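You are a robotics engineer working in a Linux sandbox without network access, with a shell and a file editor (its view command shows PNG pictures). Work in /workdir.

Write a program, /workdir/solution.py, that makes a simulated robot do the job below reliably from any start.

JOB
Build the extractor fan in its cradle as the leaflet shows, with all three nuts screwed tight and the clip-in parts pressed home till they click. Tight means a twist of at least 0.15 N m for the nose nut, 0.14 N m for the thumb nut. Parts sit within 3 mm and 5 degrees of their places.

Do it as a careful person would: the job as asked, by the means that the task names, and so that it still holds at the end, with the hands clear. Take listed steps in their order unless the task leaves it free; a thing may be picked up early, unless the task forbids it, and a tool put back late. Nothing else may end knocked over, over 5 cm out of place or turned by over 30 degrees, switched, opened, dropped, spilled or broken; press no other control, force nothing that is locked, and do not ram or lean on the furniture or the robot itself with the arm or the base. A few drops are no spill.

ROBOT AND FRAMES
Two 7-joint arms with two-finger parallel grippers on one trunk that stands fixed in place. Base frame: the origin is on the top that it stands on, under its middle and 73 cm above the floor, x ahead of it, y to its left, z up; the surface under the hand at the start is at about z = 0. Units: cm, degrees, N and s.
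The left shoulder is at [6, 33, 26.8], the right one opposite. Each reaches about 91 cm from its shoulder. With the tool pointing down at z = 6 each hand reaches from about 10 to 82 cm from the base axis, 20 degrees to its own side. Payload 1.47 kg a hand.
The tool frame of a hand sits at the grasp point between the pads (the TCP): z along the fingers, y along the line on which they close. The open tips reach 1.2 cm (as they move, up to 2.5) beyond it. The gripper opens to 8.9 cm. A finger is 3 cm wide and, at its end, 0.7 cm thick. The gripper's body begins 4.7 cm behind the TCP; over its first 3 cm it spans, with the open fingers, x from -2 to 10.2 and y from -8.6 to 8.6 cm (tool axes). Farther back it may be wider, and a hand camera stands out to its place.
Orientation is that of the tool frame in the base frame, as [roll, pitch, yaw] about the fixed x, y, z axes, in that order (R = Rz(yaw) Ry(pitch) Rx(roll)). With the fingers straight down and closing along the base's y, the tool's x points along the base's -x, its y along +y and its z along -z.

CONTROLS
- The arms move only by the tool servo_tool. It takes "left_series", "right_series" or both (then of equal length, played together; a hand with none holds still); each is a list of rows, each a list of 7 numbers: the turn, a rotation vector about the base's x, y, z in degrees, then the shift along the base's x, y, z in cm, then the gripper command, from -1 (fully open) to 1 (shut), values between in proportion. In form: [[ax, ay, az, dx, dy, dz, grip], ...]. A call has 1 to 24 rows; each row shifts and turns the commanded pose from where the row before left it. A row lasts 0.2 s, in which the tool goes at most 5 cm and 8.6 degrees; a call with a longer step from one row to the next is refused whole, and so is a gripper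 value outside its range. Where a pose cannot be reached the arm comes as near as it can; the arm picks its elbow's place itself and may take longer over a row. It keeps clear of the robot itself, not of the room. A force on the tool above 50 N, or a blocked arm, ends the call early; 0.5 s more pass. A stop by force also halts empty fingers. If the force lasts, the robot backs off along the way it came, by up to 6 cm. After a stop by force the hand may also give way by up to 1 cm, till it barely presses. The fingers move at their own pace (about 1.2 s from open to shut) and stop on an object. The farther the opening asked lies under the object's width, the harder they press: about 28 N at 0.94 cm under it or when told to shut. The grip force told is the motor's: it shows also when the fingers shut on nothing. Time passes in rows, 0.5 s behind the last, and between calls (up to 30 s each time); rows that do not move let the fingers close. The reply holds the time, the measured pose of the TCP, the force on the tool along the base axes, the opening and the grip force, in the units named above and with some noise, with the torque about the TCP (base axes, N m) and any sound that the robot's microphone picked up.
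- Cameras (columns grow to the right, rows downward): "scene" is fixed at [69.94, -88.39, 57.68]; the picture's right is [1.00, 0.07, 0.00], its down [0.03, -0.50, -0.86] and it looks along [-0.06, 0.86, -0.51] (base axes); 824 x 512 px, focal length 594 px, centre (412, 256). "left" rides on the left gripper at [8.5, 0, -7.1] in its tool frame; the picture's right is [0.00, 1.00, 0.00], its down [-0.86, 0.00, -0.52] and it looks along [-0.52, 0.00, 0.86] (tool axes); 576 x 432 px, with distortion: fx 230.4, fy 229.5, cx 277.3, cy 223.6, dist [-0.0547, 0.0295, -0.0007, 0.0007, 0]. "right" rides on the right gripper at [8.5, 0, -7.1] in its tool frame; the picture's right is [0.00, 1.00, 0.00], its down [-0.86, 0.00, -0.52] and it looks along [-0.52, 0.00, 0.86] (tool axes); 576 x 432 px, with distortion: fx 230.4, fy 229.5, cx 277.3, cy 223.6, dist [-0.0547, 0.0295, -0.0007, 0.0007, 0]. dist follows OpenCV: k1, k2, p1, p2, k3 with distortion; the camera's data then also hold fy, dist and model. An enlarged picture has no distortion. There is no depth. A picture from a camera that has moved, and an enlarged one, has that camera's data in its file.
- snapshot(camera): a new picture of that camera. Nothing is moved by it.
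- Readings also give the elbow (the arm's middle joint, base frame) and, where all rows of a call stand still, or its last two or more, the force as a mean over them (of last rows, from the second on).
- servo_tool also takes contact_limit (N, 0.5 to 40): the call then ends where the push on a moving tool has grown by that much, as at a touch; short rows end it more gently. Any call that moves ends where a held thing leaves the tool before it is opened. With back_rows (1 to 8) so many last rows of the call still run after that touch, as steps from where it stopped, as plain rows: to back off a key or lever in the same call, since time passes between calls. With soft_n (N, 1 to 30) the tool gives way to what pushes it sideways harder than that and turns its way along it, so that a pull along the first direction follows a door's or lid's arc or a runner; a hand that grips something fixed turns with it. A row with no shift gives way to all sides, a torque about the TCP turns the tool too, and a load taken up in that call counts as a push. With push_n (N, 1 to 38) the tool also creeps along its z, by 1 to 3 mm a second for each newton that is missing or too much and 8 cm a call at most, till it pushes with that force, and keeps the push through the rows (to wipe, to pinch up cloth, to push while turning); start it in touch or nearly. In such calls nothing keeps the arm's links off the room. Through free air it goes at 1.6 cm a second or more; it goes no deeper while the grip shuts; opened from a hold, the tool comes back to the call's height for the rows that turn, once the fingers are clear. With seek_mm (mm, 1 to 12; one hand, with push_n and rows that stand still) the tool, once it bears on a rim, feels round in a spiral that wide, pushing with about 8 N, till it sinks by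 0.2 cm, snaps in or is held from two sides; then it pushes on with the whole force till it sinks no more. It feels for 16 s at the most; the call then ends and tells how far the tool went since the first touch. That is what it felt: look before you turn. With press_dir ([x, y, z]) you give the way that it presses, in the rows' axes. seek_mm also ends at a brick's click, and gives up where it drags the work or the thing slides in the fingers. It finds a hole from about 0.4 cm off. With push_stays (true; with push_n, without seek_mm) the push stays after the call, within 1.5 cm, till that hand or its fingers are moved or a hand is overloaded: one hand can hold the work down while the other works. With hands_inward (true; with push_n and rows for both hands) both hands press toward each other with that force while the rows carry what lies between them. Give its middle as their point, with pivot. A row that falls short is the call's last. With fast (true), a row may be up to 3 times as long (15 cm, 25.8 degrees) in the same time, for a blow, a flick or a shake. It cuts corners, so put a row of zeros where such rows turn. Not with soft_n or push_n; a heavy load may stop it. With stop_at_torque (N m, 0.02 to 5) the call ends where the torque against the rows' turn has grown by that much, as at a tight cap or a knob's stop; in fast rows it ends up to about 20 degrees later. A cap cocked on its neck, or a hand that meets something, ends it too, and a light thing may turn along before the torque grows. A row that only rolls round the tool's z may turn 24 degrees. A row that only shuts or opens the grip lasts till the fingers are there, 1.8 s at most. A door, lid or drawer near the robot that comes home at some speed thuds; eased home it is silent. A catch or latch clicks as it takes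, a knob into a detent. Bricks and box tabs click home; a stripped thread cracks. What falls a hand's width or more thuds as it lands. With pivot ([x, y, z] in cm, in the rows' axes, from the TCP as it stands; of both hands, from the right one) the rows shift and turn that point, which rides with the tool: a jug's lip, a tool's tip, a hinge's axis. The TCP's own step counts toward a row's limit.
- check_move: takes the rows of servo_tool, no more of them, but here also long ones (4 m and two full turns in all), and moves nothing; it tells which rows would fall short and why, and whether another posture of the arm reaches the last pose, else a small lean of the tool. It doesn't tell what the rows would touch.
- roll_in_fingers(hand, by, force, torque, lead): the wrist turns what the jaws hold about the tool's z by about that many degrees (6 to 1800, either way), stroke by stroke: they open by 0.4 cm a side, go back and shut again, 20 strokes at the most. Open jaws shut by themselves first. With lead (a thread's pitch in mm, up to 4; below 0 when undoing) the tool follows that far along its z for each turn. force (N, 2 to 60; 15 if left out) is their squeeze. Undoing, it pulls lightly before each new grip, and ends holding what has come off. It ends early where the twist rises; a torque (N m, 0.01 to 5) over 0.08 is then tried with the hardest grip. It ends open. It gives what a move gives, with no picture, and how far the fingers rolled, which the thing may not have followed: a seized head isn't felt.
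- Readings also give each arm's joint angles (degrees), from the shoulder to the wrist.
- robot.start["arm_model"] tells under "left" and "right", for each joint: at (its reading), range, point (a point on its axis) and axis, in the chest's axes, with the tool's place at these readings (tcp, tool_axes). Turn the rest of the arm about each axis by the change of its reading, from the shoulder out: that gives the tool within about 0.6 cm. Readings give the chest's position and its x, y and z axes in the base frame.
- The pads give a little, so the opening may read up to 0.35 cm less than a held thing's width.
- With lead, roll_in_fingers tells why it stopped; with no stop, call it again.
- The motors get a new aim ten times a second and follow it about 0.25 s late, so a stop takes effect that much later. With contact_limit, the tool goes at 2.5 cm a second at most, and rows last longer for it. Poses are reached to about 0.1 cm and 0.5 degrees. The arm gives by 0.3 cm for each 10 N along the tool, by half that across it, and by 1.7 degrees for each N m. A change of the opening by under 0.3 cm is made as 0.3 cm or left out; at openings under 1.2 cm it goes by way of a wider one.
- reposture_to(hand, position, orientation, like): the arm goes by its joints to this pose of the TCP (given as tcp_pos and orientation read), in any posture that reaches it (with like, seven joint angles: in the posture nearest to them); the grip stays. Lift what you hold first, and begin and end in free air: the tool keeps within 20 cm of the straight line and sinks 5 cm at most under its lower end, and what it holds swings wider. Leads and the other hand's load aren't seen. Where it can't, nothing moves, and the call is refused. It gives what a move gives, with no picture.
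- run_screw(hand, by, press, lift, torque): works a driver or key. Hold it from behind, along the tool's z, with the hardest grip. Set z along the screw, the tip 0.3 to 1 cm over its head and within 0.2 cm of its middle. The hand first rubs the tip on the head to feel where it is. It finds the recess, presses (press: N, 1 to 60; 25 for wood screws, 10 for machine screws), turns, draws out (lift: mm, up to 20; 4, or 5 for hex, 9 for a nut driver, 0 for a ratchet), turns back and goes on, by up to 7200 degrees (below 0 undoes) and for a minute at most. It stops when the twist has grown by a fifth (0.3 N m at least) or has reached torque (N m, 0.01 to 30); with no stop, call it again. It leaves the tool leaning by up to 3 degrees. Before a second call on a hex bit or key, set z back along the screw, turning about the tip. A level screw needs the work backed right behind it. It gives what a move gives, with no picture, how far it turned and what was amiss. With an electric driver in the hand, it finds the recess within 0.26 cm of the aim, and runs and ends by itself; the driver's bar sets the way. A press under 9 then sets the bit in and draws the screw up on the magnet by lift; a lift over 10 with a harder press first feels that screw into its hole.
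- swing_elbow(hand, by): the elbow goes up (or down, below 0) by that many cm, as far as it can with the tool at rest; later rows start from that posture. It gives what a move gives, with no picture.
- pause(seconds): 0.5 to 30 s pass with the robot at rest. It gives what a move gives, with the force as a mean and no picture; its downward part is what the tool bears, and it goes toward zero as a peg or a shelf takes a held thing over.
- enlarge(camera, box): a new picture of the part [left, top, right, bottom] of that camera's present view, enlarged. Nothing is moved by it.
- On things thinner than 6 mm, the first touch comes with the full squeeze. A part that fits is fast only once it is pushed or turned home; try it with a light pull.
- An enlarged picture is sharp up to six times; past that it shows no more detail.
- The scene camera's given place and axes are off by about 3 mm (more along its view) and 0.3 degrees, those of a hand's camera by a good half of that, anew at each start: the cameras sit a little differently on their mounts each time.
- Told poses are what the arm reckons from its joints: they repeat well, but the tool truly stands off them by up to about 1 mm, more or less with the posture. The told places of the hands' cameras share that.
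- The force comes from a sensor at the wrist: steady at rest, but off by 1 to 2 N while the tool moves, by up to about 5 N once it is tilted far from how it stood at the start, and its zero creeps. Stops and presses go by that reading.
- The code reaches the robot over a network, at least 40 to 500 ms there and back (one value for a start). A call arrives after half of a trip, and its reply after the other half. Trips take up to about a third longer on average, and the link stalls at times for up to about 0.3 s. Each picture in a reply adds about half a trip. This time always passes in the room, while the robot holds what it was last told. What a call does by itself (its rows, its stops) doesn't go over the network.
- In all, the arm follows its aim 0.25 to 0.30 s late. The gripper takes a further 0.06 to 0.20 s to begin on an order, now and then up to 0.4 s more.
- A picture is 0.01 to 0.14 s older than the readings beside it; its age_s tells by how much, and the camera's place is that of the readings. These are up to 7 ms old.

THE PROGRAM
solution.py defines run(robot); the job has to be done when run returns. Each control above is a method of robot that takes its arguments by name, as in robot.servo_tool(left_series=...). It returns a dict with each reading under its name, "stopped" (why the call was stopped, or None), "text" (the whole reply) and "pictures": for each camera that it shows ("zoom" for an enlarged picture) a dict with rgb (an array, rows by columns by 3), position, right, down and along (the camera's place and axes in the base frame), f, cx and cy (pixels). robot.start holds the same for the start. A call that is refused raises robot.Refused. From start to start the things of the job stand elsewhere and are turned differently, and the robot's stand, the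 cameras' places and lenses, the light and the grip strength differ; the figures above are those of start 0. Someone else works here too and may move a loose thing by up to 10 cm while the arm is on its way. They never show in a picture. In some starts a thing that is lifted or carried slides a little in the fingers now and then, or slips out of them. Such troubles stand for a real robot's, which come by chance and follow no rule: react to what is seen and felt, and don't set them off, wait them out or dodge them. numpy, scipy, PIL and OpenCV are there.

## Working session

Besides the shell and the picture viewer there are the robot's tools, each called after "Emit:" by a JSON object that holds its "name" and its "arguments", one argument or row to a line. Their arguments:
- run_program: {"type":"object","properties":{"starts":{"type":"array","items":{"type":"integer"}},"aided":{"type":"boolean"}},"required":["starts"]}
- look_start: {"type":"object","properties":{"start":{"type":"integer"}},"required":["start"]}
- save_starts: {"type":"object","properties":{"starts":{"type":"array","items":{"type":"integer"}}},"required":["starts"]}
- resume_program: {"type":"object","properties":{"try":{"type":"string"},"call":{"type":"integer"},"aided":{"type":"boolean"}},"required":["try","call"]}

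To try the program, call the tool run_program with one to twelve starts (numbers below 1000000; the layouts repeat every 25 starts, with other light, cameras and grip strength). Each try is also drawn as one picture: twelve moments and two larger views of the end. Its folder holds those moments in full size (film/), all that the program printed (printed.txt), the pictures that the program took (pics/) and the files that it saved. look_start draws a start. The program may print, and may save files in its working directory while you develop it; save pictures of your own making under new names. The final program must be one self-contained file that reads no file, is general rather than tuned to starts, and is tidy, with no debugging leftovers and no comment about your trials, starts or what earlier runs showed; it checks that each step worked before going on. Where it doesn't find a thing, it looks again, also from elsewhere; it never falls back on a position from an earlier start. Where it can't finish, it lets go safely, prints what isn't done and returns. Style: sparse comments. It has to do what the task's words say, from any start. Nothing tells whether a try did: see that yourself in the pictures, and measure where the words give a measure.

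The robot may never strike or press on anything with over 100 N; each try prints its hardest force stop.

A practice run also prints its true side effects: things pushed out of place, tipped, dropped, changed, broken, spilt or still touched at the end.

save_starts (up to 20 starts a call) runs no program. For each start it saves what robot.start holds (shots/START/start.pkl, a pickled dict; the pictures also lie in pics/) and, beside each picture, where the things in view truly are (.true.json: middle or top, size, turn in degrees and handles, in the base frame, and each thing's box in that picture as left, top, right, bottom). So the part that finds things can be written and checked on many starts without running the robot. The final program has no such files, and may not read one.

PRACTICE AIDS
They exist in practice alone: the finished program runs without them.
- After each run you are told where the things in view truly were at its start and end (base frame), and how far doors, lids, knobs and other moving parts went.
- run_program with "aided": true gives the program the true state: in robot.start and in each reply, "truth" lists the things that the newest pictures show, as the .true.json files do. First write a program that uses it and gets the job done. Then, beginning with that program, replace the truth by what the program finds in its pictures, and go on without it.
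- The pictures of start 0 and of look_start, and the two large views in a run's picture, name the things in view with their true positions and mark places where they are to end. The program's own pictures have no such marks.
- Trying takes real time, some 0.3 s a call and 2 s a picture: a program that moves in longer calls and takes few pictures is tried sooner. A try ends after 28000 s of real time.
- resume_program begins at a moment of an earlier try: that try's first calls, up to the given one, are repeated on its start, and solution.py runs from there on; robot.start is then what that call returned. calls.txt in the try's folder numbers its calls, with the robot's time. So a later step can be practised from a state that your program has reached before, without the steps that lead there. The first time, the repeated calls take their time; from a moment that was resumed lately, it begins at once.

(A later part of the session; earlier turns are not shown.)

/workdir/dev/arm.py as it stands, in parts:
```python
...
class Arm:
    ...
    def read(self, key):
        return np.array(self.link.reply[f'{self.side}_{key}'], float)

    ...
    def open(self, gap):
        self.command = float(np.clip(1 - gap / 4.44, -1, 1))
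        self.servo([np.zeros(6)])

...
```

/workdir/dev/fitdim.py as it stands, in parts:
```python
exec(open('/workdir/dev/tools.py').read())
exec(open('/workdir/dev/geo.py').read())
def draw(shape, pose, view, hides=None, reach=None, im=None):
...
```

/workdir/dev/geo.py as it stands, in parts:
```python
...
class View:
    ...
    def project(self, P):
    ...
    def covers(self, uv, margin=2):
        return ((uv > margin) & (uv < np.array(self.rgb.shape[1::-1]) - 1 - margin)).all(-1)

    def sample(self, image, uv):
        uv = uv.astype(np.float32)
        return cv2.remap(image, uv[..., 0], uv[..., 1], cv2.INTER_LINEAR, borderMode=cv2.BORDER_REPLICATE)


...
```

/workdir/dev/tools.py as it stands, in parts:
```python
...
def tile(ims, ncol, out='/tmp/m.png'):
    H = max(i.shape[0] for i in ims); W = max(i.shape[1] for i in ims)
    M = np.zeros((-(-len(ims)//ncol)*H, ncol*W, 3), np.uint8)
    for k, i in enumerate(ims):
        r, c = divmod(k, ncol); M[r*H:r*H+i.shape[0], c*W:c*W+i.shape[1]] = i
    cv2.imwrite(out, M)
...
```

Emit:
{"name": "run_program", "arguments": {
  "starts": [0,1,2,3,4,5,6,7,8,9,10,11],
  "aided": true
}}

```text
start 0: the program ran to its end; ended at 42 s after 26 calls; force stops 0; side effects: none; picture: runs/015_start0/film.png
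truly, at the start (base frame, cm): fan motor middle [67.7, 27.2, 4.9], turned 98.0 degrees; impeller middle [41.5, 14.4, 2.6], turned 9.0 degrees; front frame middle [47.3, -29.5, 3.4], turned 90.0 degrees; motor hood middle [52.5, 14.9, 2.2], turned 24.0 degrees; nose nut middle [69.0, 8.3, 2.2], turned 140.0 degrees; terminal block middle [39.1, -10.1, 2.0], turned 23.0 degrees; capacitor middle [35.6, -32.7, 0.9], turned 48.0 degrees; timer module middle [67.8, -13.0, 1.8], turned -31.0 degrees; wiring cover middle [64.6, -25.8, 3.0], turned -121.0 degrees; pilot lens middle [66.3, -40.5, 2.0], turned -75.0 degrees; thumb nut middle [63.3, 12.0, 2.1], turned 90.0 degrees; thumb nut middle [60.5, 17.4, 2.1], turned 105.0 degrees; grille slat middle [62.3, 27.5, 2.0], turned 90.0 degrees; grille slat middle [57.8, 27.5, 2.0], turned 90.0 degrees; grille slat middle [51.7, 30.3, 1.7], turned -96.0 degrees; grille slat middle [48.8, 27.5, 2.0], turned 90.0 degrees
truly, at the end (base frame, cm): fan motor middle [67.7, 27.2, 4.9], turned 98.0 degrees; impeller middle [41.5, 14.4, 2.6], turned 9.0 degrees; front frame middle [47.3, -29.5, 3.4], turned 90.0 degrees; motor hood middle [52.5, 14.9, 2.2], turned 24.0 degrees; nose nut middle [69.0, 8.3, 2.2], turned 140.0 degrees; terminal block middle [39.1, -10.1, 2.0], turned 23.0 degrees; capacitor middle [35.6, -32.7, 0.9], turned 48.0 degrees; timer module middle [67.8, -13.0, 1.8], turned -31.0 degrees; wiring cover middle [64.6, -25.8, 3.0], turned -121.0 degrees; pilot lens middle [66.3, -40.5, 2.0], turned -75.0 degrees; thumb nut middle [63.3, 12.0, 2.1], turned 90.0 degrees; thumb nut middle [60.5, 17.4, 2.1], turned 105.0 degrees; grille slat middle [62.3, 27.5, 2.0], turned 90.0 degrees; grille slat middle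 [57.8, 27.5, 2.0], turned 90.0 degrees; grille slat middle [51.7, 30.3, 1.7], turned -96.0 degrees; grille slat middle [48.8, 27.5, 2.0], turned 90.0 degrees
[55.3 -7.5  7.1]
park True
right 40 True 30 [51.43 -6.29 28.08]
right 160 True 30 [49.32 -8.81 27.9 ]
right 270 True 30 [ 52.78 -12.98  27.47]
right survey 180 True
right survey 30 False
park True
left 40 True 30 [51.63 -8.48 28.26]
left 160 True 30 [49.16 -6.12 27.95]
left 270 True 30 [52.81 -2.14 27.62]
left survey 180 True
left survey 30 True
park True

start 1: the program ran to its end; ended at 40 s after 26 calls; force stops 0; side effects: none; picture: runs/015_start1/film.png
truly, at the start (base frame, cm): fan motor middle [72.3, -6.0, 4.0], turned 29.0 degrees; impeller middle [35.5, 26.0, 2.2], turned 165.0 degrees; front frame middle [49.1, -31.8, 3.4], turned 87.0 degrees; motor hood middle [54.3, 14.2, 2.2], turned -11.0 degrees; nose nut middle [70.7, 15.5, 1.0], turned -64.0 degrees; terminal block middle [42.0, -44.0, 2.0], turned -72.0 degrees; capacitor middle [38.7, -17.6, 2.1], turned -86.0 degrees; timer module middle [55.8, -19.8, 1.8], turned -58.0 degrees; wiring cover middle [65.4, -40.1, 3.0], turned 66.0 degrees; pilot lens middle [36.3, -33.9, 0.8], turned -63.0 degrees; thumb nut middle [63.3, 12.0, 2.1], turned 90.0 degrees; thumb nut middle [63.3, 17.2, 2.1], turned 90.0 degrees; grille slat middle [62.3, 27.5, 2.0], turned 90.0 degrees; grille slat middle [56.0, 24.6, 1.7], turned 91.0 degrees; grille slat middle [53.3, 27.5, 2.0], turned 90.0 degrees; grille slat middle [48.8, 27.5, 2.0], turned 90.0 degrees
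truly, at the end (base frame, cm): fan motor middle [72.3, -6.0, 4.0], turned 29.0 degrees; impeller middle [35.5, 26.0, 2.2], turned 165.0 degrees; front frame middle [49.1, -31.8, 3.4], turned 87.0 degrees; motor hood middle [54.3, 14.2, 2.2], turned -11.0 degrees; nose nut middle [70.7, 15.5, 1.0], turned -64.0 degrees; terminal block middle [42.0, -44.0, 2.0], turned -72.0 degrees; capacitor middle [38.7, -17.6, 2.1], turned -86.0 degrees; timer module middle [55.8, -19.8, 1.8], turned -58.0 degrees; wiring cover middle [65.4, -40.1, 3.0], turned 66.0 degrees; pilot lens middle [36.3, -33.9, 0.8], turned -63.0 degrees; thumb nut middle [63.3, 12.0, 2.1], turned 90.0 degrees; thumb nut middle [63.3, 17.2, 2.1], turned 90.0 degrees; grille slat middle [62.3, 27.5, 2.0], turned 90.0 degrees; grille slat middle [56.0, 24.6, 1.7], turned 91.0 degrees; grille slat middle [53.3, 27.5, 2.0], turned 90.0 degrees; grille slat middle [48.8, 27.5, 2.0], turned 90.0 degrees
[55.3 -7.5  7.1]
park True
right 40 True 30 [51.53 -6.33 28.13]
right 160 True 30 [49.25 -8.81 27.9 ]
right 270 True 30 [ 52.77 -12.85  27.53]
right survey 180 True
right survey 30 False
park True
left 40 True 30 [51.4  -8.89 28.24]
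left 160 True 30 [49.28 -6.06 27.95]
left 270 True 30 [52.77 -2.06 27.58]
left survey 180 True
left survey 30 True
park True

start 2: the program ran to its end; ended at 46 s after 26 calls; force stops 0; side effects: none; picture: runs/015_start2/film.png
truly, at the start (base frame, cm): fan motor middle [72.3, 33.0, 4.1], turned 101.0 degrees; impeller middle [44.2, 9.7, 2.6], turned -160.0 degrees; front frame middle [49.5, -27.9, 3.4], turned -101.0 degrees; motor hood middle [54.8, 16.0, 2.2], turned 90.0 degrees; nose nut middle [53.4, 7.5, 2.2], turned -166.0 degrees; terminal block middle [70.1, -42.8, 1.6], turned 179.0 degrees; capacitor middle [57.9, -42.6, 2.1], turned -119.0 degrees; timer module middle [38.0, -43.7, 1.8], turned -99.0 degrees; wiring cover middle [67.6, -27.8, 3.0], turned -82.0 degrees; pilot lens middle [46.1, -41.2, 2.0], turned 58.0 degrees; thumb nut middle [63.4, 14.7, 2.1], turned -13.0 degrees; thumb nut middle [56.7, 21.3, 2.1], turned 84.0 degrees; grille slat middle [62.3, 27.5, 2.0], turned 90.0 degrees; grille slat middle [58.8, 30.7, 1.7], turned -94.0 degrees; grille slat middle [53.3, 27.5, 2.0], turned 90.0 degrees; grille slat middle [48.8, 27.5, 2.0], turned 90.0 degrees
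truly, at the end (base frame, cm): fan motor middle [72.3, 33.0, 4.1], turned 101.0 degrees; impeller middle [44.2, 9.7, 2.6], turned -160.0 degrees; front frame middle [49.5, -27.9, 3.4], turned -101.0 degrees; motor hood middle [54.8, 16.0, 2.2], turned 90.0 degrees; nose nut middle [53.4, 7.5, 2.2], turned -166.0 degrees; terminal block middle [70.1, -42.8, 1.6], turned 179.0 degrees; capacitor middle [57.9, -42.6, 2.1], turned -119.0 degrees; timer module middle [38.0, -43.7, 1.8], turned -99.0 degrees; wiring cover middle [67.6, -27.8, 3.0], turned -82.0 degrees; pilot lens middle [46.1, -41.2, 2.0], turned 58.0 degrees; thumb nut middle [63.4, 14.7, 2.1], turned -13.0 degrees; thumb nut middle [56.7, 21.3, 2.1], turned 84.0 degrees; grille slat middle [62.3, 27.5, 2.0], turned 90.0 degrees; grille slat middle [58.8, 30.7, 1.7], turned -94.0 degrees; grille slat middle [53.3, 27.5, 2.0], turned 90.0 degrees; grille slat middle [48.8, 27.5, 2.0], turned 90.0 degrees
[55.3 -7.5  7.1]
park True
right 40 True 30 [51.5  -6.37 28.13]
right 160 True 30 [49.19 -8.83 27.82]
right 270 True 30 [ 52.87 -12.85  27.57]
right survey 180 True
right survey 30 False
park True
left 40 True 30 [51.34 -8.88 28.21]
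left 160 True 30 [49.27 -6.21 27.99]
left 270 True 30 [52.77 -1.95 27.61]
left survey 180 True
left survey 30 True
park True

start 3: the program ran to its end; ended at 40 s after 26 calls; force stops 0; side effects: none; picture: runs/015_start3/film.png
truly, at the start (base frame, cm): fan motor middle [68.5, 18.8, 4.9], turned -8.0 degrees; impeller middle [41.9, 14.1, 2.6], turned -16.0 degrees; front frame middle [47.6, -26.8, 3.4], turned 88.0 degrees; motor hood middle [54.8, 16.0, 2.2], turned 90.0 degrees; nose nut middle [68.7, 26.5, 2.2], turned -161.0 degrees; terminal block middle [42.5, -44.0, 2.0], turned 153.0 degrees; capacitor middle [35.2, -37.4, 0.9], turned 170.0 degrees; timer module middle [29.2, -34.8, 0.6], turned -113.0 degrees; wiring cover middle [62.3, -29.5, 3.0], turned 90.0 degrees; pilot lens middle [68.8, -31.3, 2.0], turned 142.0 degrees; thumb nut middle [63.3, 12.0, 2.1], turned 90.0 degrees; thumb nut middle [63.3, 17.2, 2.1], turned 90.0 degrees; grille slat middle [62.3, 27.5, 2.0], turned 90.0 degrees; grille slat middle [57.8, 27.5, 2.0], turned 90.0 degrees; grille slat middle [53.3, 27.5, 2.0], turned 90.0 degrees; grille slat middle [48.8, 27.5, 2.0], turned 90.0 degrees
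truly, at the end (base frame, cm): fan motor middle [68.5, 18.8, 4.9], turned -8.0 degrees; impeller middle [41.9, 14.1, 2.6], turned -16.0 degrees; front frame middle [47.6, -26.8, 3.4], turned 88.0 degrees; motor hood middle [54.8, 16.0, 2.2], turned 90.0 degrees; nose nut middle [68.7, 26.5, 2.2], turned -161.0 degrees; terminal block middle [42.5, -44.0, 2.0], turned 153.0 degrees; capacitor middle [35.2, -37.4, 0.9], turned 170.0 degrees; timer module middle [29.2, -34.8, 0.6], turned -113.0 degrees; wiring cover middle [62.3, -29.5, 3.0], turned 90.0 degrees; pilot lens middle [68.8, -31.3, 2.0], turned 142.0 degrees; thumb nut middle [63.3, 12.0, 2.1], turned 90.0 degrees; thumb nut middle [63.3, 17.2, 2.1], turned 90.0 degrees; grille slat middle [62.3, 27.5, 2.0], turned 90.0 degrees; grille slat middle [57.8, 27.5, 2.0], turned 90.0 degrees; grille slat middle [53.3, 27.5, 2.0], turned 90.0 degrees; grille slat middle [48.8, 27.5, 2.0], turned 90.0 degrees
[55.3 -7.5  7.1]
park True
right 40 True 30 [51.47 -6.35 28.18]
right 160 True 30 [49.24 -8.71 27.92]
right 270 True 30 [ 52.92 -12.97  27.51]
right survey 180 True
right survey 30 False
park True
left 40 True 30 [51.41 -8.43 28.32]
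left 160 True 30 [49.2  -6.29 27.99]
left 270 True 30 [52.93 -2.16 27.64]
left survey 180 True
left survey 30 True
park True

start 4: the program ran to its end; ended at 41 s after 26 calls; force stops 0; side effects: none; picture: runs/015_start4/film.png
truly, at the start (base frame, cm): fan motor middle [49.8, 8.0, 4.9], turned 90.0 degrees; impeller middle [38.3, 13.5, 2.6], turned -8.0 degrees; front frame middle [42.3, -29.5, 3.4], turned 90.0 degrees; motor hood middle [48.5, 14.8, 2.2], turned -127.0 degrees; nose nut middle [62.5, 15.2, 2.2], turned -121.0 degrees; terminal block middle [39.1, -41.9, 2.0], turned 58.0 degrees; capacitor middle [62.3, -32.5, 2.1], turned 34.0 degrees; timer module middle [49.4, -43.4, 1.8], turned 41.0 degrees; wiring cover middle [57.3, -29.5, 3.0], turned 90.0 degrees; pilot lens middle [54.7, -43.5, 2.0], turned 89.0 degrees; thumb nut middle [58.3, 12.0, 2.1], turned 90.0 degrees; thumb nut middle [57.6, 16.6, 2.1], turned 113.0 degrees; grille slat middle [57.3, 27.5, 2.0], turned 90.0 degrees; grille slat middle [52.8, 27.5, 2.0], turned 90.0 degrees; grille slat middle [48.3, 27.5, 2.0], turned 90.0 degrees; grille slat middle [43.8, 27.5, 2.0], turned 90.0 degrees
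truly, at the end (base frame, cm): fan motor middle [49.8, 8.0, 4.9], turned 90.0 degrees; impeller middle [38.3, 13.5, 2.6], turned -8.0 degrees; front frame middle [42.3, -29.5, 3.4], turned 90.0 degrees; motor hood middle [48.5, 14.8, 2.2], turned -127.0 degrees; nose nut middle [62.5, 15.2, 2.2], turned -121.0 degrees; terminal block middle [39.1, -41.9, 2.0], turned 58.0 degrees; capacitor middle [62.3, -32.5, 2.1], turned 34.0 degrees; timer module middle [49.4, -43.4, 1.8], turned 41.0 degrees; wiring cover middle [57.3, -29.5, 3.0], turned 90.0 degrees; pilot lens middle [54.7, -43.5, 2.0], turned 89.0 degrees; thumb nut middle [58.3, 12.0, 2.1], turned 90.0 degrees; thumb nut middle [57.6, 16.6, 2.1], turned 113.0 degrees; grille slat middle [57.3, 27.5, 2.0], turned 90.0 degrees; grille slat middle [52.8, 27.5, 2.0], turned 90.0 degrees; grille slat middle [48.3, 27.5, 2.0], turned 90.0 degrees; grille slat middle [43.8, 27.5, 2.0], turned 90.0 degrees
[50.3 -7.5  7.1]
park True
right 40 True 30 [46.55 -6.39 28.12]
right 160 True 30 [44.22 -8.79 27.87]
right 270 True 30 [ 47.84 -12.89  27.51]
right survey 180 True
right survey 30 False
park True
left 40 True 30 [46.48 -8.65 28.25]
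left 160 True 30 [44.32 -6.12 27.93]
left 270 True 30 [47.75 -2.04 27.62]
left survey 180 True
left survey 30 True
park True

start 5: the program ran to its end; ended at 35 s after 26 calls; force stops 0; side effects: none; picture: runs/015_start5/film.png
truly, at the start (base frame, cm): fan motor middle [72.2, 9.6, 4.0], turned -66.0 degrees; impeller middle [42.0, 11.5, 2.6], turned -73.0 degrees; front frame middle [47.3, -29.5, 3.4], turned 90.0 degrees; motor hood middle [54.8, 16.0, 2.2], turned 90.0 degrees; nose nut middle [69.1, 25.9, 2.2], turned -15.0 degrees; terminal block middle [39.3, -44.0, 2.0], turned 66.0 degrees; capacitor middle [67.4, -27.6, 2.1], turned 62.0 degrees; timer module middle [65.2, -44.0, 1.8], turned -42.0 degrees; wiring cover middle [62.3, -29.5, 3.0], turned 90.0 degrees; pilot lens middle [48.8, -40.3, 2.0], turned -4.0 degrees; thumb nut middle [63.3, 12.0, 2.1], turned 90.0 degrees; thumb nut middle [59.8, 17.1, 2.1], turned 7.0 degrees; grille slat middle [62.3, 27.5, 2.0], turned 90.0 degrees; grille slat middle [58.7, 31.3, 1.7], turned -88.0 degrees; grille slat middle [53.3, 27.5, 2.0], turned 90.0 degrees; grille slat middle [48.8, 27.5, 2.0], turned 90.0 degrees
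truly, at the end (base frame, cm): fan motor middle [72.2, 9.6, 4.0], turned -66.0 degrees; impeller middle [42.0, 11.5, 2.6], turned -73.0 degrees; front frame middle [47.3, -29.5, 3.4], turned 90.0 degrees; motor hood middle [54.8, 16.0, 2.2], turned 90.0 degrees; nose nut middle [69.1, 25.9, 2.2], turned -15.0 degrees; terminal block middle [39.3, -44.0, 2.0], turned 66.0 degrees; capacitor middle [67.4, -27.6, 2.1], turned 62.0 degrees; timer module middle [65.2, -44.0, 1.8], turned -42.0 degrees; wiring cover middle [62.3, -29.5, 3.0], turned 90.0 degrees; pilot lens middle [48.8, -40.3, 2.0], turned -4.0 degrees; thumb nut middle [63.3, 12.0, 2.1], turned 90.0 degrees; thumb nut middle [59.8, 17.1, 2.1], turned 7.0 degrees; grille slat middle [62.3, 27.5, 2.0], turned 90.0 degrees; grille slat middle [58.7, 31.3, 1.7], turned -88.0 degrees; grille slat middle [53.3, 27.5, 2.0], turned 90.0 degrees; grille slat middle [48.8, 27.5, 2.0], turned 90.0 degrees
[55.3 -7.5  7.1]
park True
right 40 True 30 [51.53 -6.43 28.18]
right 160 True 30 [49.24 -8.74 27.91]
right 270 True 30 [ 52.87 -12.92  27.56]
right survey 180 True
right survey 30 False
park True
left 40 True 30 [51.42 -8.64 28.2 ]
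left 160 True 30 [49.38 -6.21 28.  ]
left 270 True 30 [52.82 -2.07 27.53]
left survey 180 True
left survey 30 True
park True

start 6: the program ran to its end; ended at 44 s after 26 calls; force stops 0; side effects: none; picture: runs/015_start6/film.png
truly, at the start (base frame, cm): fan motor middle [72.4, -3.5, 4.1], turned 107.0 degrees; impeller middle [43.3, 8.1, 2.6], turned 9.0 degrees; front frame middle [47.3, -29.5, 3.4], turned 90.0 degrees; motor hood middle [55.8, 16.5, 2.2], turned -76.0 degrees; nose nut middle [68.1, 25.8, 2.2], turned 153.0 degrees; terminal block middle [33.5, -34.7, 0.8], turned -170.0 degrees; capacitor middle [64.6, -43.7, 2.1], turned -37.0 degrees; timer module middle [69.1, -30.2, 1.8], turned 88.0 degrees; wiring cover middle [64.2, -31.8, 3.0], turned 93.0 degrees; pilot lens middle [54.5, -43.4, 2.0], turned -136.0 degrees; thumb nut middle [63.3, 12.0, 2.1], turned 90.0 degrees; thumb nut middle [63.3, 17.2, 2.1], turned 90.0 degrees; grille slat middle [62.3, 27.5, 2.0], turned 90.0 degrees; grille slat middle [57.8, 27.5, 2.0], turned 90.0 degrees; grille slat middle [53.3, 27.5, 2.0], turned 90.0 degrees; grille slat middle [48.8, 27.5, 2.0], turned 90.0 degrees
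truly, at the end (base frame, cm): fan motor middle [72.4, -3.5, 4.1], turned 107.0 degrees; impeller middle [43.3, 8.1, 2.6], turned 9.0 degrees; front frame middle [47.3, -29.5, 3.4], turned 90.0 degrees; motor hood middle [55.8, 16.5, 2.2], turned -76.0 degrees; nose nut middle [68.1, 25.8, 2.2], turned 153.0 degrees; terminal block middle [33.5, -34.7, 0.8], turned -170.0 degrees; capacitor middle [64.6, -43.7, 2.1], turned -37.0 degrees; timer module middle [69.1, -30.2, 1.8], turned 88.0 degrees; wiring cover middle [64.2, -31.8, 3.0], turned 93.0 degrees; pilot lens middle [54.5, -43.4, 2.0], turned -136.0 degrees; thumb nut middle [63.3, 12.0, 2.1], turned 90.0 degrees; thumb nut middle [63.3, 17.2, 2.1], turned 90.0 degrees; grille slat middle [62.3, 27.5, 2.0], turned 90.0 degrees; grille slat middle [57.8, 27.5, 2.0], turned 90.0 degrees; grille slat middle [53.3, 27.5, 2.0], turned 90.0 degrees; grille slat middle [48.8, 27.5, 2.0], turned 90.0 degrees
[55.3 -7.5  7.1]
park True
right 40 True 30 [51.48 -6.34 28.27]
right 160 True 30 [49.27 -8.83 27.89]
right 270 True 30 [ 52.77 -12.93  27.57]
right survey 180 True
right survey 30 False
park True
left 40 True 30 [51.38 -8.8  28.17]
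left 160 True 30 [49.19 -6.17 27.98]
left 270 True 30 [52.76 -2.15 27.66]
left survey 180 True
left survey 30 True
park True

start 7: the program ran to its end; ended at 36 s after 26 calls; force stops 0; side effects: none; picture: runs/015_start7/film.png
truly, at the start (base frame, cm): fan motor middle [54.8, 8.0, 4.9], turned 90.0 degrees; impeller middle [35.3, 22.4, 2.1], turned -22.0 degrees; front frame middle [47.3, -29.5, 3.4], turned 90.0 degrees; motor hood middle [54.8, 16.0, 2.2], turned 90.0 degrees; nose nut middle [68.7, 11.5, 2.2], turned 172.0 degrees; terminal block middle [38.8, -44.3, 2.0], turned 89.0 degrees; capacitor middle [52.0, -40.7, 2.1], turned 130.0 degrees; timer module middle [68.7, -19.3, 1.8], turned -176.0 degrees; wiring cover middle [60.8, -27.5, 3.0], turned 92.0 degrees; pilot lens middle [67.9, -28.2, 2.0], turned 58.0 degrees; thumb nut middle [47.3, 13.2, 2.1], turned -69.0 degrees; thumb nut middle [63.3, 17.2, 2.1], turned 90.0 degrees; grille slat middle [62.3, 27.5, 2.0], turned 90.0 degrees; grille slat middle [57.8, 27.5, 2.0], turned 90.0 degrees; grille slat middle [53.3, 27.5, 2.0], turned 90.0 degrees; grille slat middle [48.8, 27.5, 2.0], turned 90.0 degrees
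truly, at the end (base frame, cm): fan motor middle [54.8, 8.0, 4.9], turned 90.0 degrees; impeller middle [35.3, 22.4, 2.1], turned -22.0 degrees; front frame middle [47.3, -29.5, 3.4], turned 90.0 degrees; motor hood middle [54.8, 16.0, 2.2], turned 90.0 degrees; nose nut middle [68.7, 11.5, 2.2], turned 172.0 degrees; terminal block middle [38.8, -44.3, 2.0], turned 89.0 degrees; capacitor middle [52.0, -40.7, 2.1], turned 130.0 degrees; timer module middle [68.7, -19.3, 1.8], turned -176.0 degrees; wiring cover middle [60.8, -27.5, 3.0], turned 92.0 degrees; pilot lens middle [67.9, -28.2, 2.0], turned 58.0 degrees; thumb nut middle [47.3, 13.2, 2.1], turned -69.0 degrees; thumb nut middle [63.3, 17.2, 2.1], turned 90.0 degrees; grille slat middle [62.3, 27.5, 2.0], turned 90.0 degrees; grille slat middle [57.8, 27.5, 2.0], turned 90.0 degrees; grille slat middle [53.3, 27.5, 2.0], turned 90.0 degrees; grille slat middle [48.8, 27.5, 2.0], turned 90.0 degrees
[55.3 -7.5  7.1]
park True
right 40 True 30 [51.54 -6.42 28.18]
right 160 True 30 [49.26 -8.79 27.87]
right 270 True 30 [ 52.84 -12.92  27.58]
right survey 180 True
right survey 30 False
park True
left 40 True 30 [51.34 -8.7  28.17]
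left 160 True 30 [49.2  -6.29 28.05]
left 270 True 30 [52.89 -1.99 27.55]
left survey 180 True
left survey 30 True
park True

start 8: the program ran to its end; ended at 36 s after 26 calls; force stops 0; side effects: none; picture: runs/015_start8/film.png
truly, at the start (base frame, cm): fan motor middle [68.1, 20.5, 4.9], turned -175.0 degrees; impeller middle [36.3, 26.9, 2.4], turned 92.0 degrees; front frame middle [47.3, -29.5, 3.4], turned 90.0 degrees; motor hood middle [52.3, 15.9, 2.2], turned -1.0 degrees; nose nut middle [65.2, 7.1, 2.2], turned 45.0 degrees; terminal block middle [61.1, -43.9, 2.0], turned 154.0 degrees; capacitor middle [68.1, -35.4, 2.1], turned 137.0 degrees; timer module middle [67.7, -27.3, 1.8], turned 1.0 degrees; wiring cover middle [62.3, -29.5, 3.0], turned 90.0 degrees; pilot lens middle [68.3, -14.9, 2.0], turned 91.0 degrees; thumb nut middle [44.9, 12.1, 2.1], turned 118.0 degrees; thumb nut middle [59.5, 15.2, 2.1], turned -166.0 degrees; grille slat middle [62.3, 27.5, 2.0], turned 90.0 degrees; grille slat middle [57.8, 27.5, 2.0], turned 90.0 degrees; grille slat middle [53.3, 27.5, 2.0], turned 90.0 degrees; grille slat middle [48.8, 27.5, 2.0], turned 90.0 degrees
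truly, at the end (base frame, cm): fan motor middle [68.1, 20.5, 4.9], turned -175.0 degrees; impeller middle [36.3, 26.9, 2.4], turned 92.0 degrees; front frame middle [47.3, -29.5, 3.4], turned 90.0 degrees; motor hood middle [52.3, 15.9, 2.2], turned -1.0 degrees; nose nut middle [65.2, 7.1, 2.2], turned 45.0 degrees; terminal block middle [61.1, -43.9, 2.0], turned 154.0 degrees; capacitor middle [68.1, -35.4, 2.1], turned 137.0 degrees; timer module middle [67.7, -27.3, 1.8], turned 1.0 degrees; wiring cover middle [62.3, -29.5, 3.0], turned 90.0 degrees; pilot lens middle [68.3, -14.9, 2.0], turned 91.0 degrees; thumb nut middle [44.9, 12.1, 2.1], turned 118.0 degrees; thumb nut middle [59.5, 15.2, 2.1], turned -166.0 degrees; grille slat middle [62.3, 27.5, 2.0], turned 90.0 degrees; grille slat middle [57.8, 27.5, 2.0], turned 90.0 degrees; grille slat middle [53.3, 27.5, 2.0], turned 90.0 degrees; grille slat middle [48.8, 27.5, 2.0], turned 90.0 degrees
[55.3 -7.5  7.1]
park True
right 40 True 30 [51.51 -6.35 28.1 ]
right 160 True 30 [49.36 -8.83 27.87]
right 270 True 30 [ 52.76 -12.89  27.52]
right survey 180 True
right survey 30 False
park True
left 40 True 30 [51.42 -8.81 28.27]
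left 160 True 30 [49.15 -6.13 27.97]
left 270 True 30 [52.81 -2.18 27.67]
left survey 180 True
left survey 30 True
park True

start 9: the program ran to its end; ended at 40 s after 26 calls; force stops 0; side effects: none; picture: runs/015_start9/film.png
truly, at the start (base frame, cm): fan motor middle [71.6, -0.4, 4.3], turned 49.0 degrees; impeller middle [43.8, 11.5, 2.6], turned 90.0 degrees; front frame middle [47.3, -29.5, 3.4], turned 90.0 degrees; motor hood middle [58.2, 13.0, 2.2], turned 84.0 degrees; nose nut middle [60.1, 6.5, 2.2], turned -66.0 degrees; terminal block middle [52.6, -40.1, 2.0], turned -150.0 degrees; capacitor middle [47.3, -40.4, 2.1], turned 81.0 degrees; timer module middle [44.3, -41.0, 1.8], turned 85.0 degrees; wiring cover middle [66.8, -30.1, 3.0], turned 84.0 degrees; pilot lens middle [58.6, -33.7, 2.0], turned -133.0 degrees; thumb nut middle [63.3, 12.0, 2.1], turned 90.0 degrees; thumb nut middle [52.8, 14.4, 2.1], turned -101.0 degrees; grille slat middle [62.3, 27.5, 2.0], turned 90.0 degrees; grille slat middle [57.8, 27.5, 2.0], turned 90.0 degrees; grille slat middle [53.3, 27.5, 2.0], turned 90.0 degrees; grille slat middle [48.8, 27.5, 2.0], turned 90.0 degrees
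truly, at the end (base frame, cm): fan motor middle [71.6, -0.4, 4.3], turned 49.0 degrees; impeller middle [43.8, 11.5, 2.6], turned 90.0 degrees; front frame middle [47.3, -29.5, 3.4], turned 90.0 degrees; motor hood middle [58.2, 13.0, 2.2], turned 84.0 degrees; nose nut middle [60.1, 6.5, 2.2], turned -66.0 degrees; terminal block middle [52.6, -40.1, 2.0], turned -150.0 degrees; capacitor middle [47.3, -40.4, 2.1], turned 81.0 degrees; timer module middle [44.3, -41.0, 1.8], turned 85.0 degrees; wiring cover middle [66.8, -30.1, 3.0], turned 84.0 degrees; pilot lens middle [58.6, -33.7, 2.0], turned -133.0 degrees; thumb nut middle [63.3, 12.0, 2.1], turned 90.0 degrees; thumb nut middle [52.8, 14.4, 2.1], turned -101.0 degrees; grille slat middle [62.3, 27.5, 2.0], turned 90.0 degrees; grille slat middle [57.8, 27.5, 2.0], turned 90.0 degrees; grille slat middle [53.3, 27.5, 2.0], turned 90.0 degrees; grille slat middle [48.8, 27.5, 2.0], turned 90.0 degrees
[55.3 -7.5  7.1]
park True
right 40 True 30 [51.44 -6.41 28.13]
right 160 True 30 [49.21 -8.76 27.94]
right 270 True 30 [ 52.83 -12.9   27.52]
right survey 180 True
right survey 30 False
park True
left 40 True 30 [51.31 -8.66 28.22]
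left 160 True 30 [49.26 -6.29 27.98]
left 270 True 30 [52.84 -2.04 27.63]
left survey 180 True
left survey 30 True
park True

start 10: the program ran to its end; ended at 39 s after 26 calls; force stops 0; side effects: none; picture: runs/015_start10/film.png
truly, at the start (base frame, cm): fan motor middle [62.8, 7.2, 4.9], turned -154.0 degrees; impeller middle [30.4, 25.9, 2.2], turned -31.0 degrees; front frame middle [42.9, -30.2, 3.4], turned 0.0 degrees; motor hood middle [44.8, 8.3, 2.2], turned 134.0 degrees; nose nut middle [62.0, 15.9, 2.2], turned -87.0 degrees; terminal block middle [47.8, -44.9, 2.0], turned 107.0 degrees; capacitor middle [41.0, -46.8, 2.1], turned -60.0 degrees; timer module middle [35.5, -45.6, 1.8], turned -69.0 degrees; wiring cover middle [61.2, -37.3, 3.0], turned -88.0 degrees; pilot lens middle [51.5, -44.6, 2.0], turned 88.0 degrees; thumb nut middle [39.3, 11.6, 2.1], turned 178.0 degrees; thumb nut middle [52.5, 7.9, 2.1], turned -87.0 degrees; grille slat middle [57.3, 22.5, 2.0], turned 90.0 degrees; grille slat middle [52.8, 22.5, 2.0], turned 90.0 degrees; grille slat middle [48.3, 22.5, 2.0], turned 90.0 degrees; grille slat middle [43.8, 22.5, 2.0], turned 90.0 degrees
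truly, at the end (base frame, cm): fan motor middle [62.8, 7.2, 4.9], turned -154.0 degrees; impeller middle [30.4, 25.9, 2.2], turned -31.0 degrees; front frame middle [42.9, -30.2, 3.4], turned 0.0 degrees; motor hood middle [44.8, 8.3, 2.2], turned 134.0 degrees; nose nut middle [62.0, 15.9, 2.2], turned -87.0 degrees; terminal block middle [47.8, -44.9, 2.0], turned 107.0 degrees; capacitor middle [41.0, -46.8, 2.1], turned -60.0 degrees; timer module middle [35.5, -45.6, 1.8], turned -69.0 degrees; wiring cover middle [61.2, -37.3, 3.0], turned -88.0 degrees; pilot lens middle [51.5, -44.6, 2.0], turned 88.0 degrees; thumb nut middle [39.3, 11.6, 2.1], turned 178.0 degrees; thumb nut middle [52.5, 7.9, 2.1], turned -87.0 degrees; grille slat middle [57.3, 22.5, 2.0], turned 90.0 degrees; grille slat middle [52.8, 22.5, 2.0], turned 90.0 degrees; grille slat middle [48.3, 22.5, 2.0], turned 90.0 degrees; grille slat middle [43.8, 22.5, 2.0], turned 90.0 degrees
[ 50.3 -12.5   7.1]
park True
right 40 True 30 [ 46.5  -11.29  28.12]
right 160 True 30 [ 44.28 -13.79  27.95]
right 270 True 30 [ 47.79 -17.9   27.58]
right survey 180 True
right survey 30 False
park True
left 40 True 30 [ 46.57 -13.55  28.23]
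left 160 True 30 [ 44.25 -11.15  27.92]
left 270 True 30 [47.78 -7.14 27.62]
left survey 180 True
left survey 30 True
park True

start 11: the program ran to its end; ended at 49 s after 26 calls; force stops 0; side effects: none; picture: runs/015_start11/film.png
truly, at the start (base frame, cm): fan motor middle [72.3, 21.8, 4.1], turned -14.0 degrees; impeller middle [43.8, 11.5, 2.6], turned 90.0 degrees; front frame middle [47.3, -29.5, 3.4], turned 90.0 degrees; motor hood middle [57.8, 16.5, 2.2], turned -141.0 degrees; nose nut middle [70.5, 0.3, 1.6], turned -33.0 degrees; terminal block middle [38.9, -44.6, 2.0], turned 142.0 degrees; capacitor middle [34.1, -34.3, 0.9], turned -3.0 degrees; timer module middle [69.9, -39.7, 1.5], turned -128.0 degrees; wiring cover middle [68.3, -25.9, 3.0], turned -65.0 degrees; pilot lens middle [59.0, -42.6, 2.0], turned 119.0 degrees; thumb nut middle [63.3, 12.0, 2.1], turned 90.0 degrees; thumb nut middle [63.3, 17.2, 2.1], turned 90.0 degrees; grille slat middle [62.3, 27.5, 2.0], turned 90.0 degrees; grille slat middle [57.8, 27.5, 2.0], turned 90.0 degrees; grille slat middle [53.5, 30.5, 1.7], turned 90.0 degrees; grille slat middle [48.8, 27.5, 2.0], turned 90.0 degrees
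truly, at the end (base frame, cm): fan motor middle [72.3, 21.8, 4.1], turned -14.0 degrees; impeller middle [43.8, 11.5, 2.6], turned 90.0 degrees; front frame middle [47.3, -29.5, 3.4], turned 90.0 degrees; motor hood middle [57.8, 16.5, 2.2], turned -141.0 degrees; nose nut middle [70.5, 0.3, 1.6], turned -33.0 degrees; terminal block middle [38.9, -44.6, 2.0], turned 142.0 degrees; capacitor middle [34.1, -34.3, 0.9], turned -3.0 degrees; timer module middle [69.9, -39.7, 1.5], turned -128.0 degrees; wiring cover middle [68.3, -25.9, 3.0], turned -65.0 degrees; pilot lens middle [59.0, -42.6, 2.0], turned 119.0 degrees; thumb nut middle [63.3, 12.0, 2.1], turned 90.0 degrees; thumb nut middle [63.3, 17.2, 2.1], turned 90.0 degrees; grille slat middle [62.3, 27.5, 2.0], turned 90.0 degrees; grille slat middle [57.8, 27.5, 2.0], turned 90.0 degrees; grille slat middle [53.5, 30.5, 1.7], turned 90.0 degrees; grille slat middle [48.8, 27.5, 2.0], turned 90.0 degrees
[55.3 -7.5  7.1]
park True
right 40 True 30 [51.46 -6.33 28.19]
right 160 True 30 [49.33 -8.77 27.89]
right 270 True 30 [ 52.77 -12.95  27.57]
right survey 180 True
right survey 30 False
park True
left 40 True 30 [51.56 -8.48 28.25]
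left 160 True 30 [49.22 -6.19 27.96]
left 270 True 30 [52.79 -2.15 27.6 ]
left survey 180 True
left survey 30 True
park True
```

```bash
ls /workdir/runs
```

```text
002_start0
003_start0
004_start0
005_start0
006_start0
007_start0
008_start0
009_start0
010_start0
011_start0
012_start0
013_start0
014_start1
014_start10
015_start0
015_start1
015_start10
015_start11
015_start2
015_start3
015_start4
015_start5
015_start6
015_start7
015_start8
015_start9
```

```bash
cd /workdir
ls runs/015_start0 runs/015_start0/pics; cat > dev/v0.py <<'E'
import pickle, sys
exec(open('/workdir/dev/tools.py').read())
s=int(sys.argv[1])
log=pickle.load(open(f'/workdir/runs/015_start{s}/log.pkl','rb'))
tile([np.ascontiguousarray(l[2]['rgb'][:,:,::-1]) for l in log if l[1]=='survey'],4)
im=cv2.imread('/tmp/m.png'); cv2.imwrite('/tmp/m.png',cv2.resize(im,None,fx=.8,fy=.8,interpolation=cv2.INTER_AREA))
E
python3 dev/v0.py 0
```

```text
runs/015_start0:
calls.txt
film
film.png
log.pkl
pics
printed.txt
solution.py

runs/015_start0/pics:
000_left.json
000_left.png
000_right.json
000_right.png
000_scene.json
000_scene.png
003_zoom.json
003_zoom.png
006_zoom.json
006_zoom.png
008_zoom.json
008_zoom.png
011_zoom.json
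011_zoom.png
012_zoom.json
012_zoom.png
013_zoom.json
013_zoom.png
014_zoom.json
014_zoom.png
018_zoom.json
018_zoom.png
021_zoom.json
021_zoom.png
023_zoom.json
023_zoom.png
026_zoom.json
026_zoom.png
027_zoom.json
027_zoom.png
029_zoom.json
029_zoom.png
031_zoom.json
031_zoom.png
```

View /tmp/m.png

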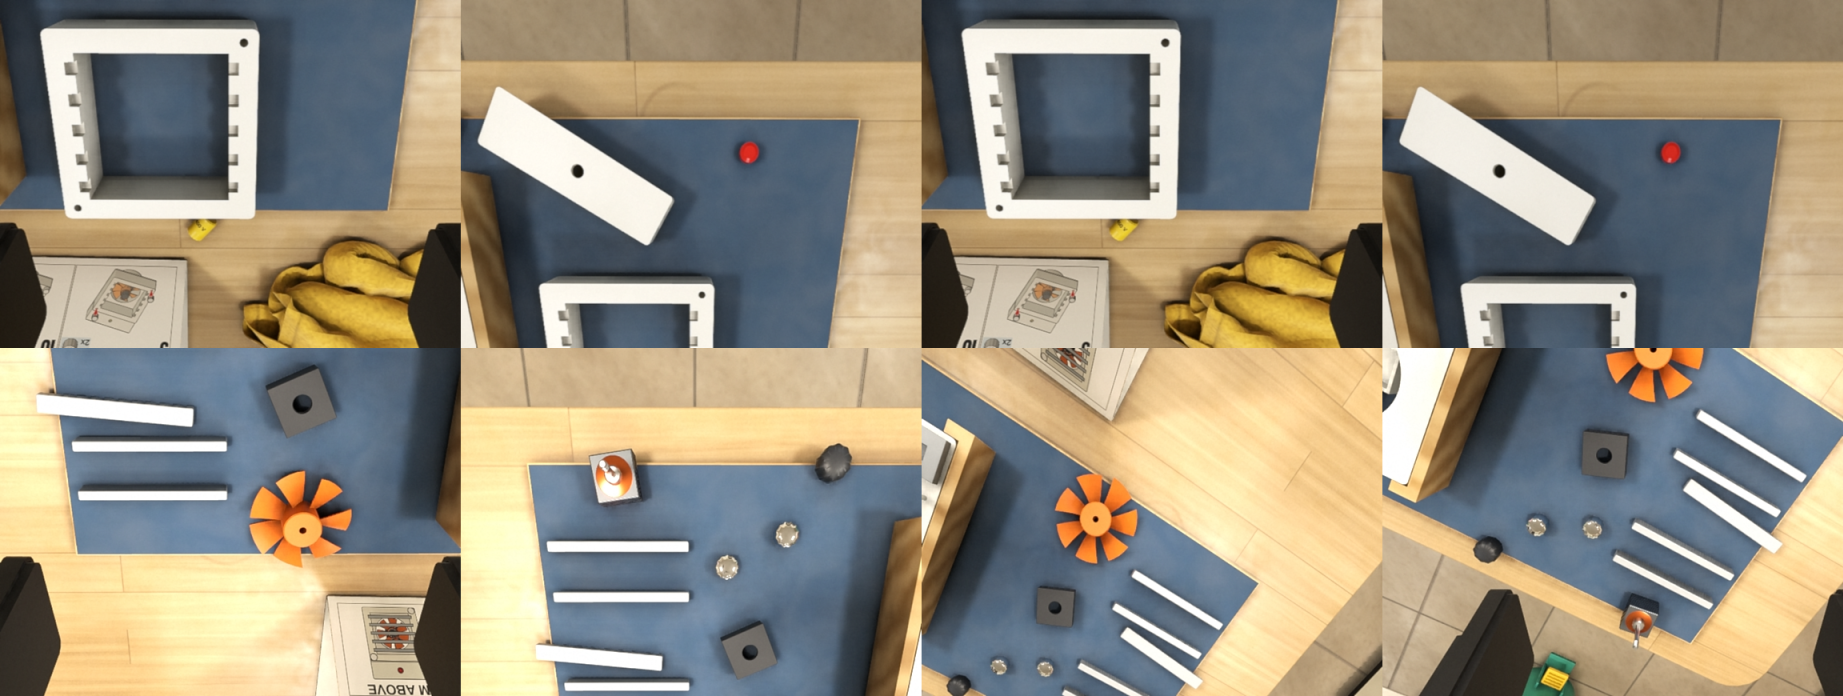

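```bash
cd /workdir; cat > dev/v1.py <<'E'
import pickle, sys
exec(open('/workdir/dev/tools.py').read())
exec(open('/workdir/dev/geo.py').read())
ims=[]
for s in map(int,sys.argv[1:]):
    log=pickle.load(open(f'/workdir/runs/015_start{s}/log.pkl','rb'))
    xs=np.arange(78,24,-1/8); ys=np.arange(42,-56,-1/8)
    P=np.stack(np.broadcast_arrays(xs[:,None],ys[None],1.2),-1)
    out=np.zeros(P.shape,np.float32); best=np.full(P.shape[:2],1e9)
    for l in log:
        v=View(l[2]); uv=v.project(P); ok=v.covers(uv)
        d=np.linalg.norm(P[...,:2]-v.cam.p[:2],axis=-1)+(l[1]!='survey')*30
        m=ok&(d<best); best[m]=d[m]; out[m]=v.sample(v.image,uv)[m]
    im=out.astype(np.uint8)[:,:,::-1].copy()
    for y in range(-50,41,10): cv2.putText(im,str(y),(int((42-y)*8),10),0,.35,(0,0,255)); cv2.line(im,(int((42-y)*8),0),(int((42-y)*8),20),(0,0,255))
    for x in range(30,78,10): cv2.putText(im,str(x),(0,int((78-x)*8)),0,.35,(0,0,255)); cv2.line(im,(0,int((78-x)*8)),(20,int((78-x)*8)),(0,0,255))
    ims.append(im)
tile(ims,2)
E
python3 dev/v1.py 1 2 3 5 10 11
```

```text
(no output)
```

View /tmp/m.png

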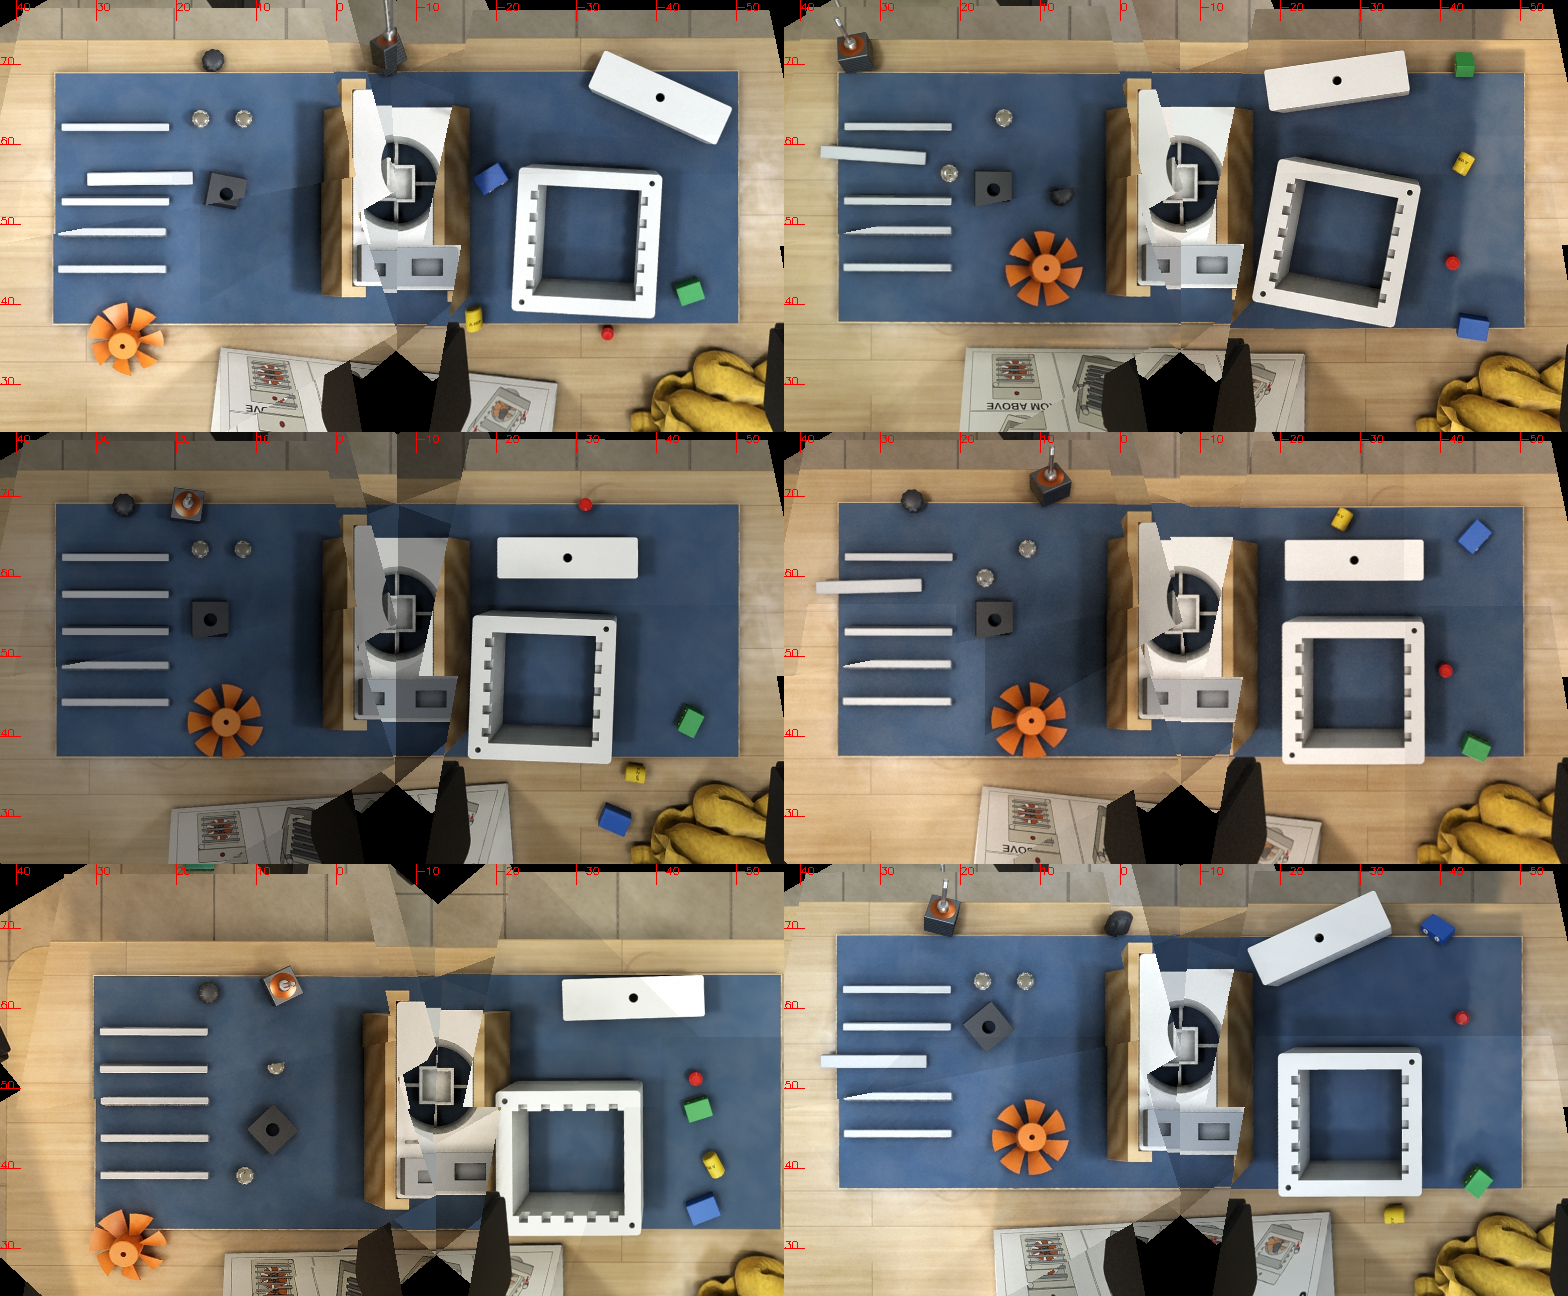

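```bash
cd /workdir
cat > dev/v2.py <<'E'
import pickle, sys
exec(open('/workdir/dev/tools.py').read())
log=pickle.load(open('/workdir/runs/009_start0/log.pkl','rb'))
from collections import Counter
print(Counter(l[1] for l in log))
ims=[np.ascontiguousarray(l[2]['rgb'][:,:,::-1]) for l in log if l[1] in ('terminal block','capacitor','timer module','pilot lens')]
print(len(ims))
tile([cv2.resize(i[:,60:516],None,fx=.8,fy=.8) for i in ims],4)
import pprint
m=pickle.load(open('/workdir/shots/0/start.pkl','rb'))['arm_model']['left']
for k,v in m.items(): print(k,v)
E
python3 dev/v2.py
```

```text
Counter({'housing': 11, 'front frame': 3, 'wiring cover': 3, 'fan motor': 3, 'nose nut': 3, 'thumb nut': 3, 'motor hood': 3, 'impeller': 3, 'grille slat': 3})
0Traceback (most recent call last):
  File "/workdir/dev/v2.py", line 8, in <module>
    tile([cv2.resize(i[:,60:516],None,fx=.8,fy=.8) for i in ims],4)
    ~~~~^^^^^^^^^^^^^^^^^^^^^^^^^^^^^^^^^^^^^^^^^^^^^^^^^^^^^^^^^^^
  File "<string>", line 21, in tile
ValueError: max() iterable argument is empty
```

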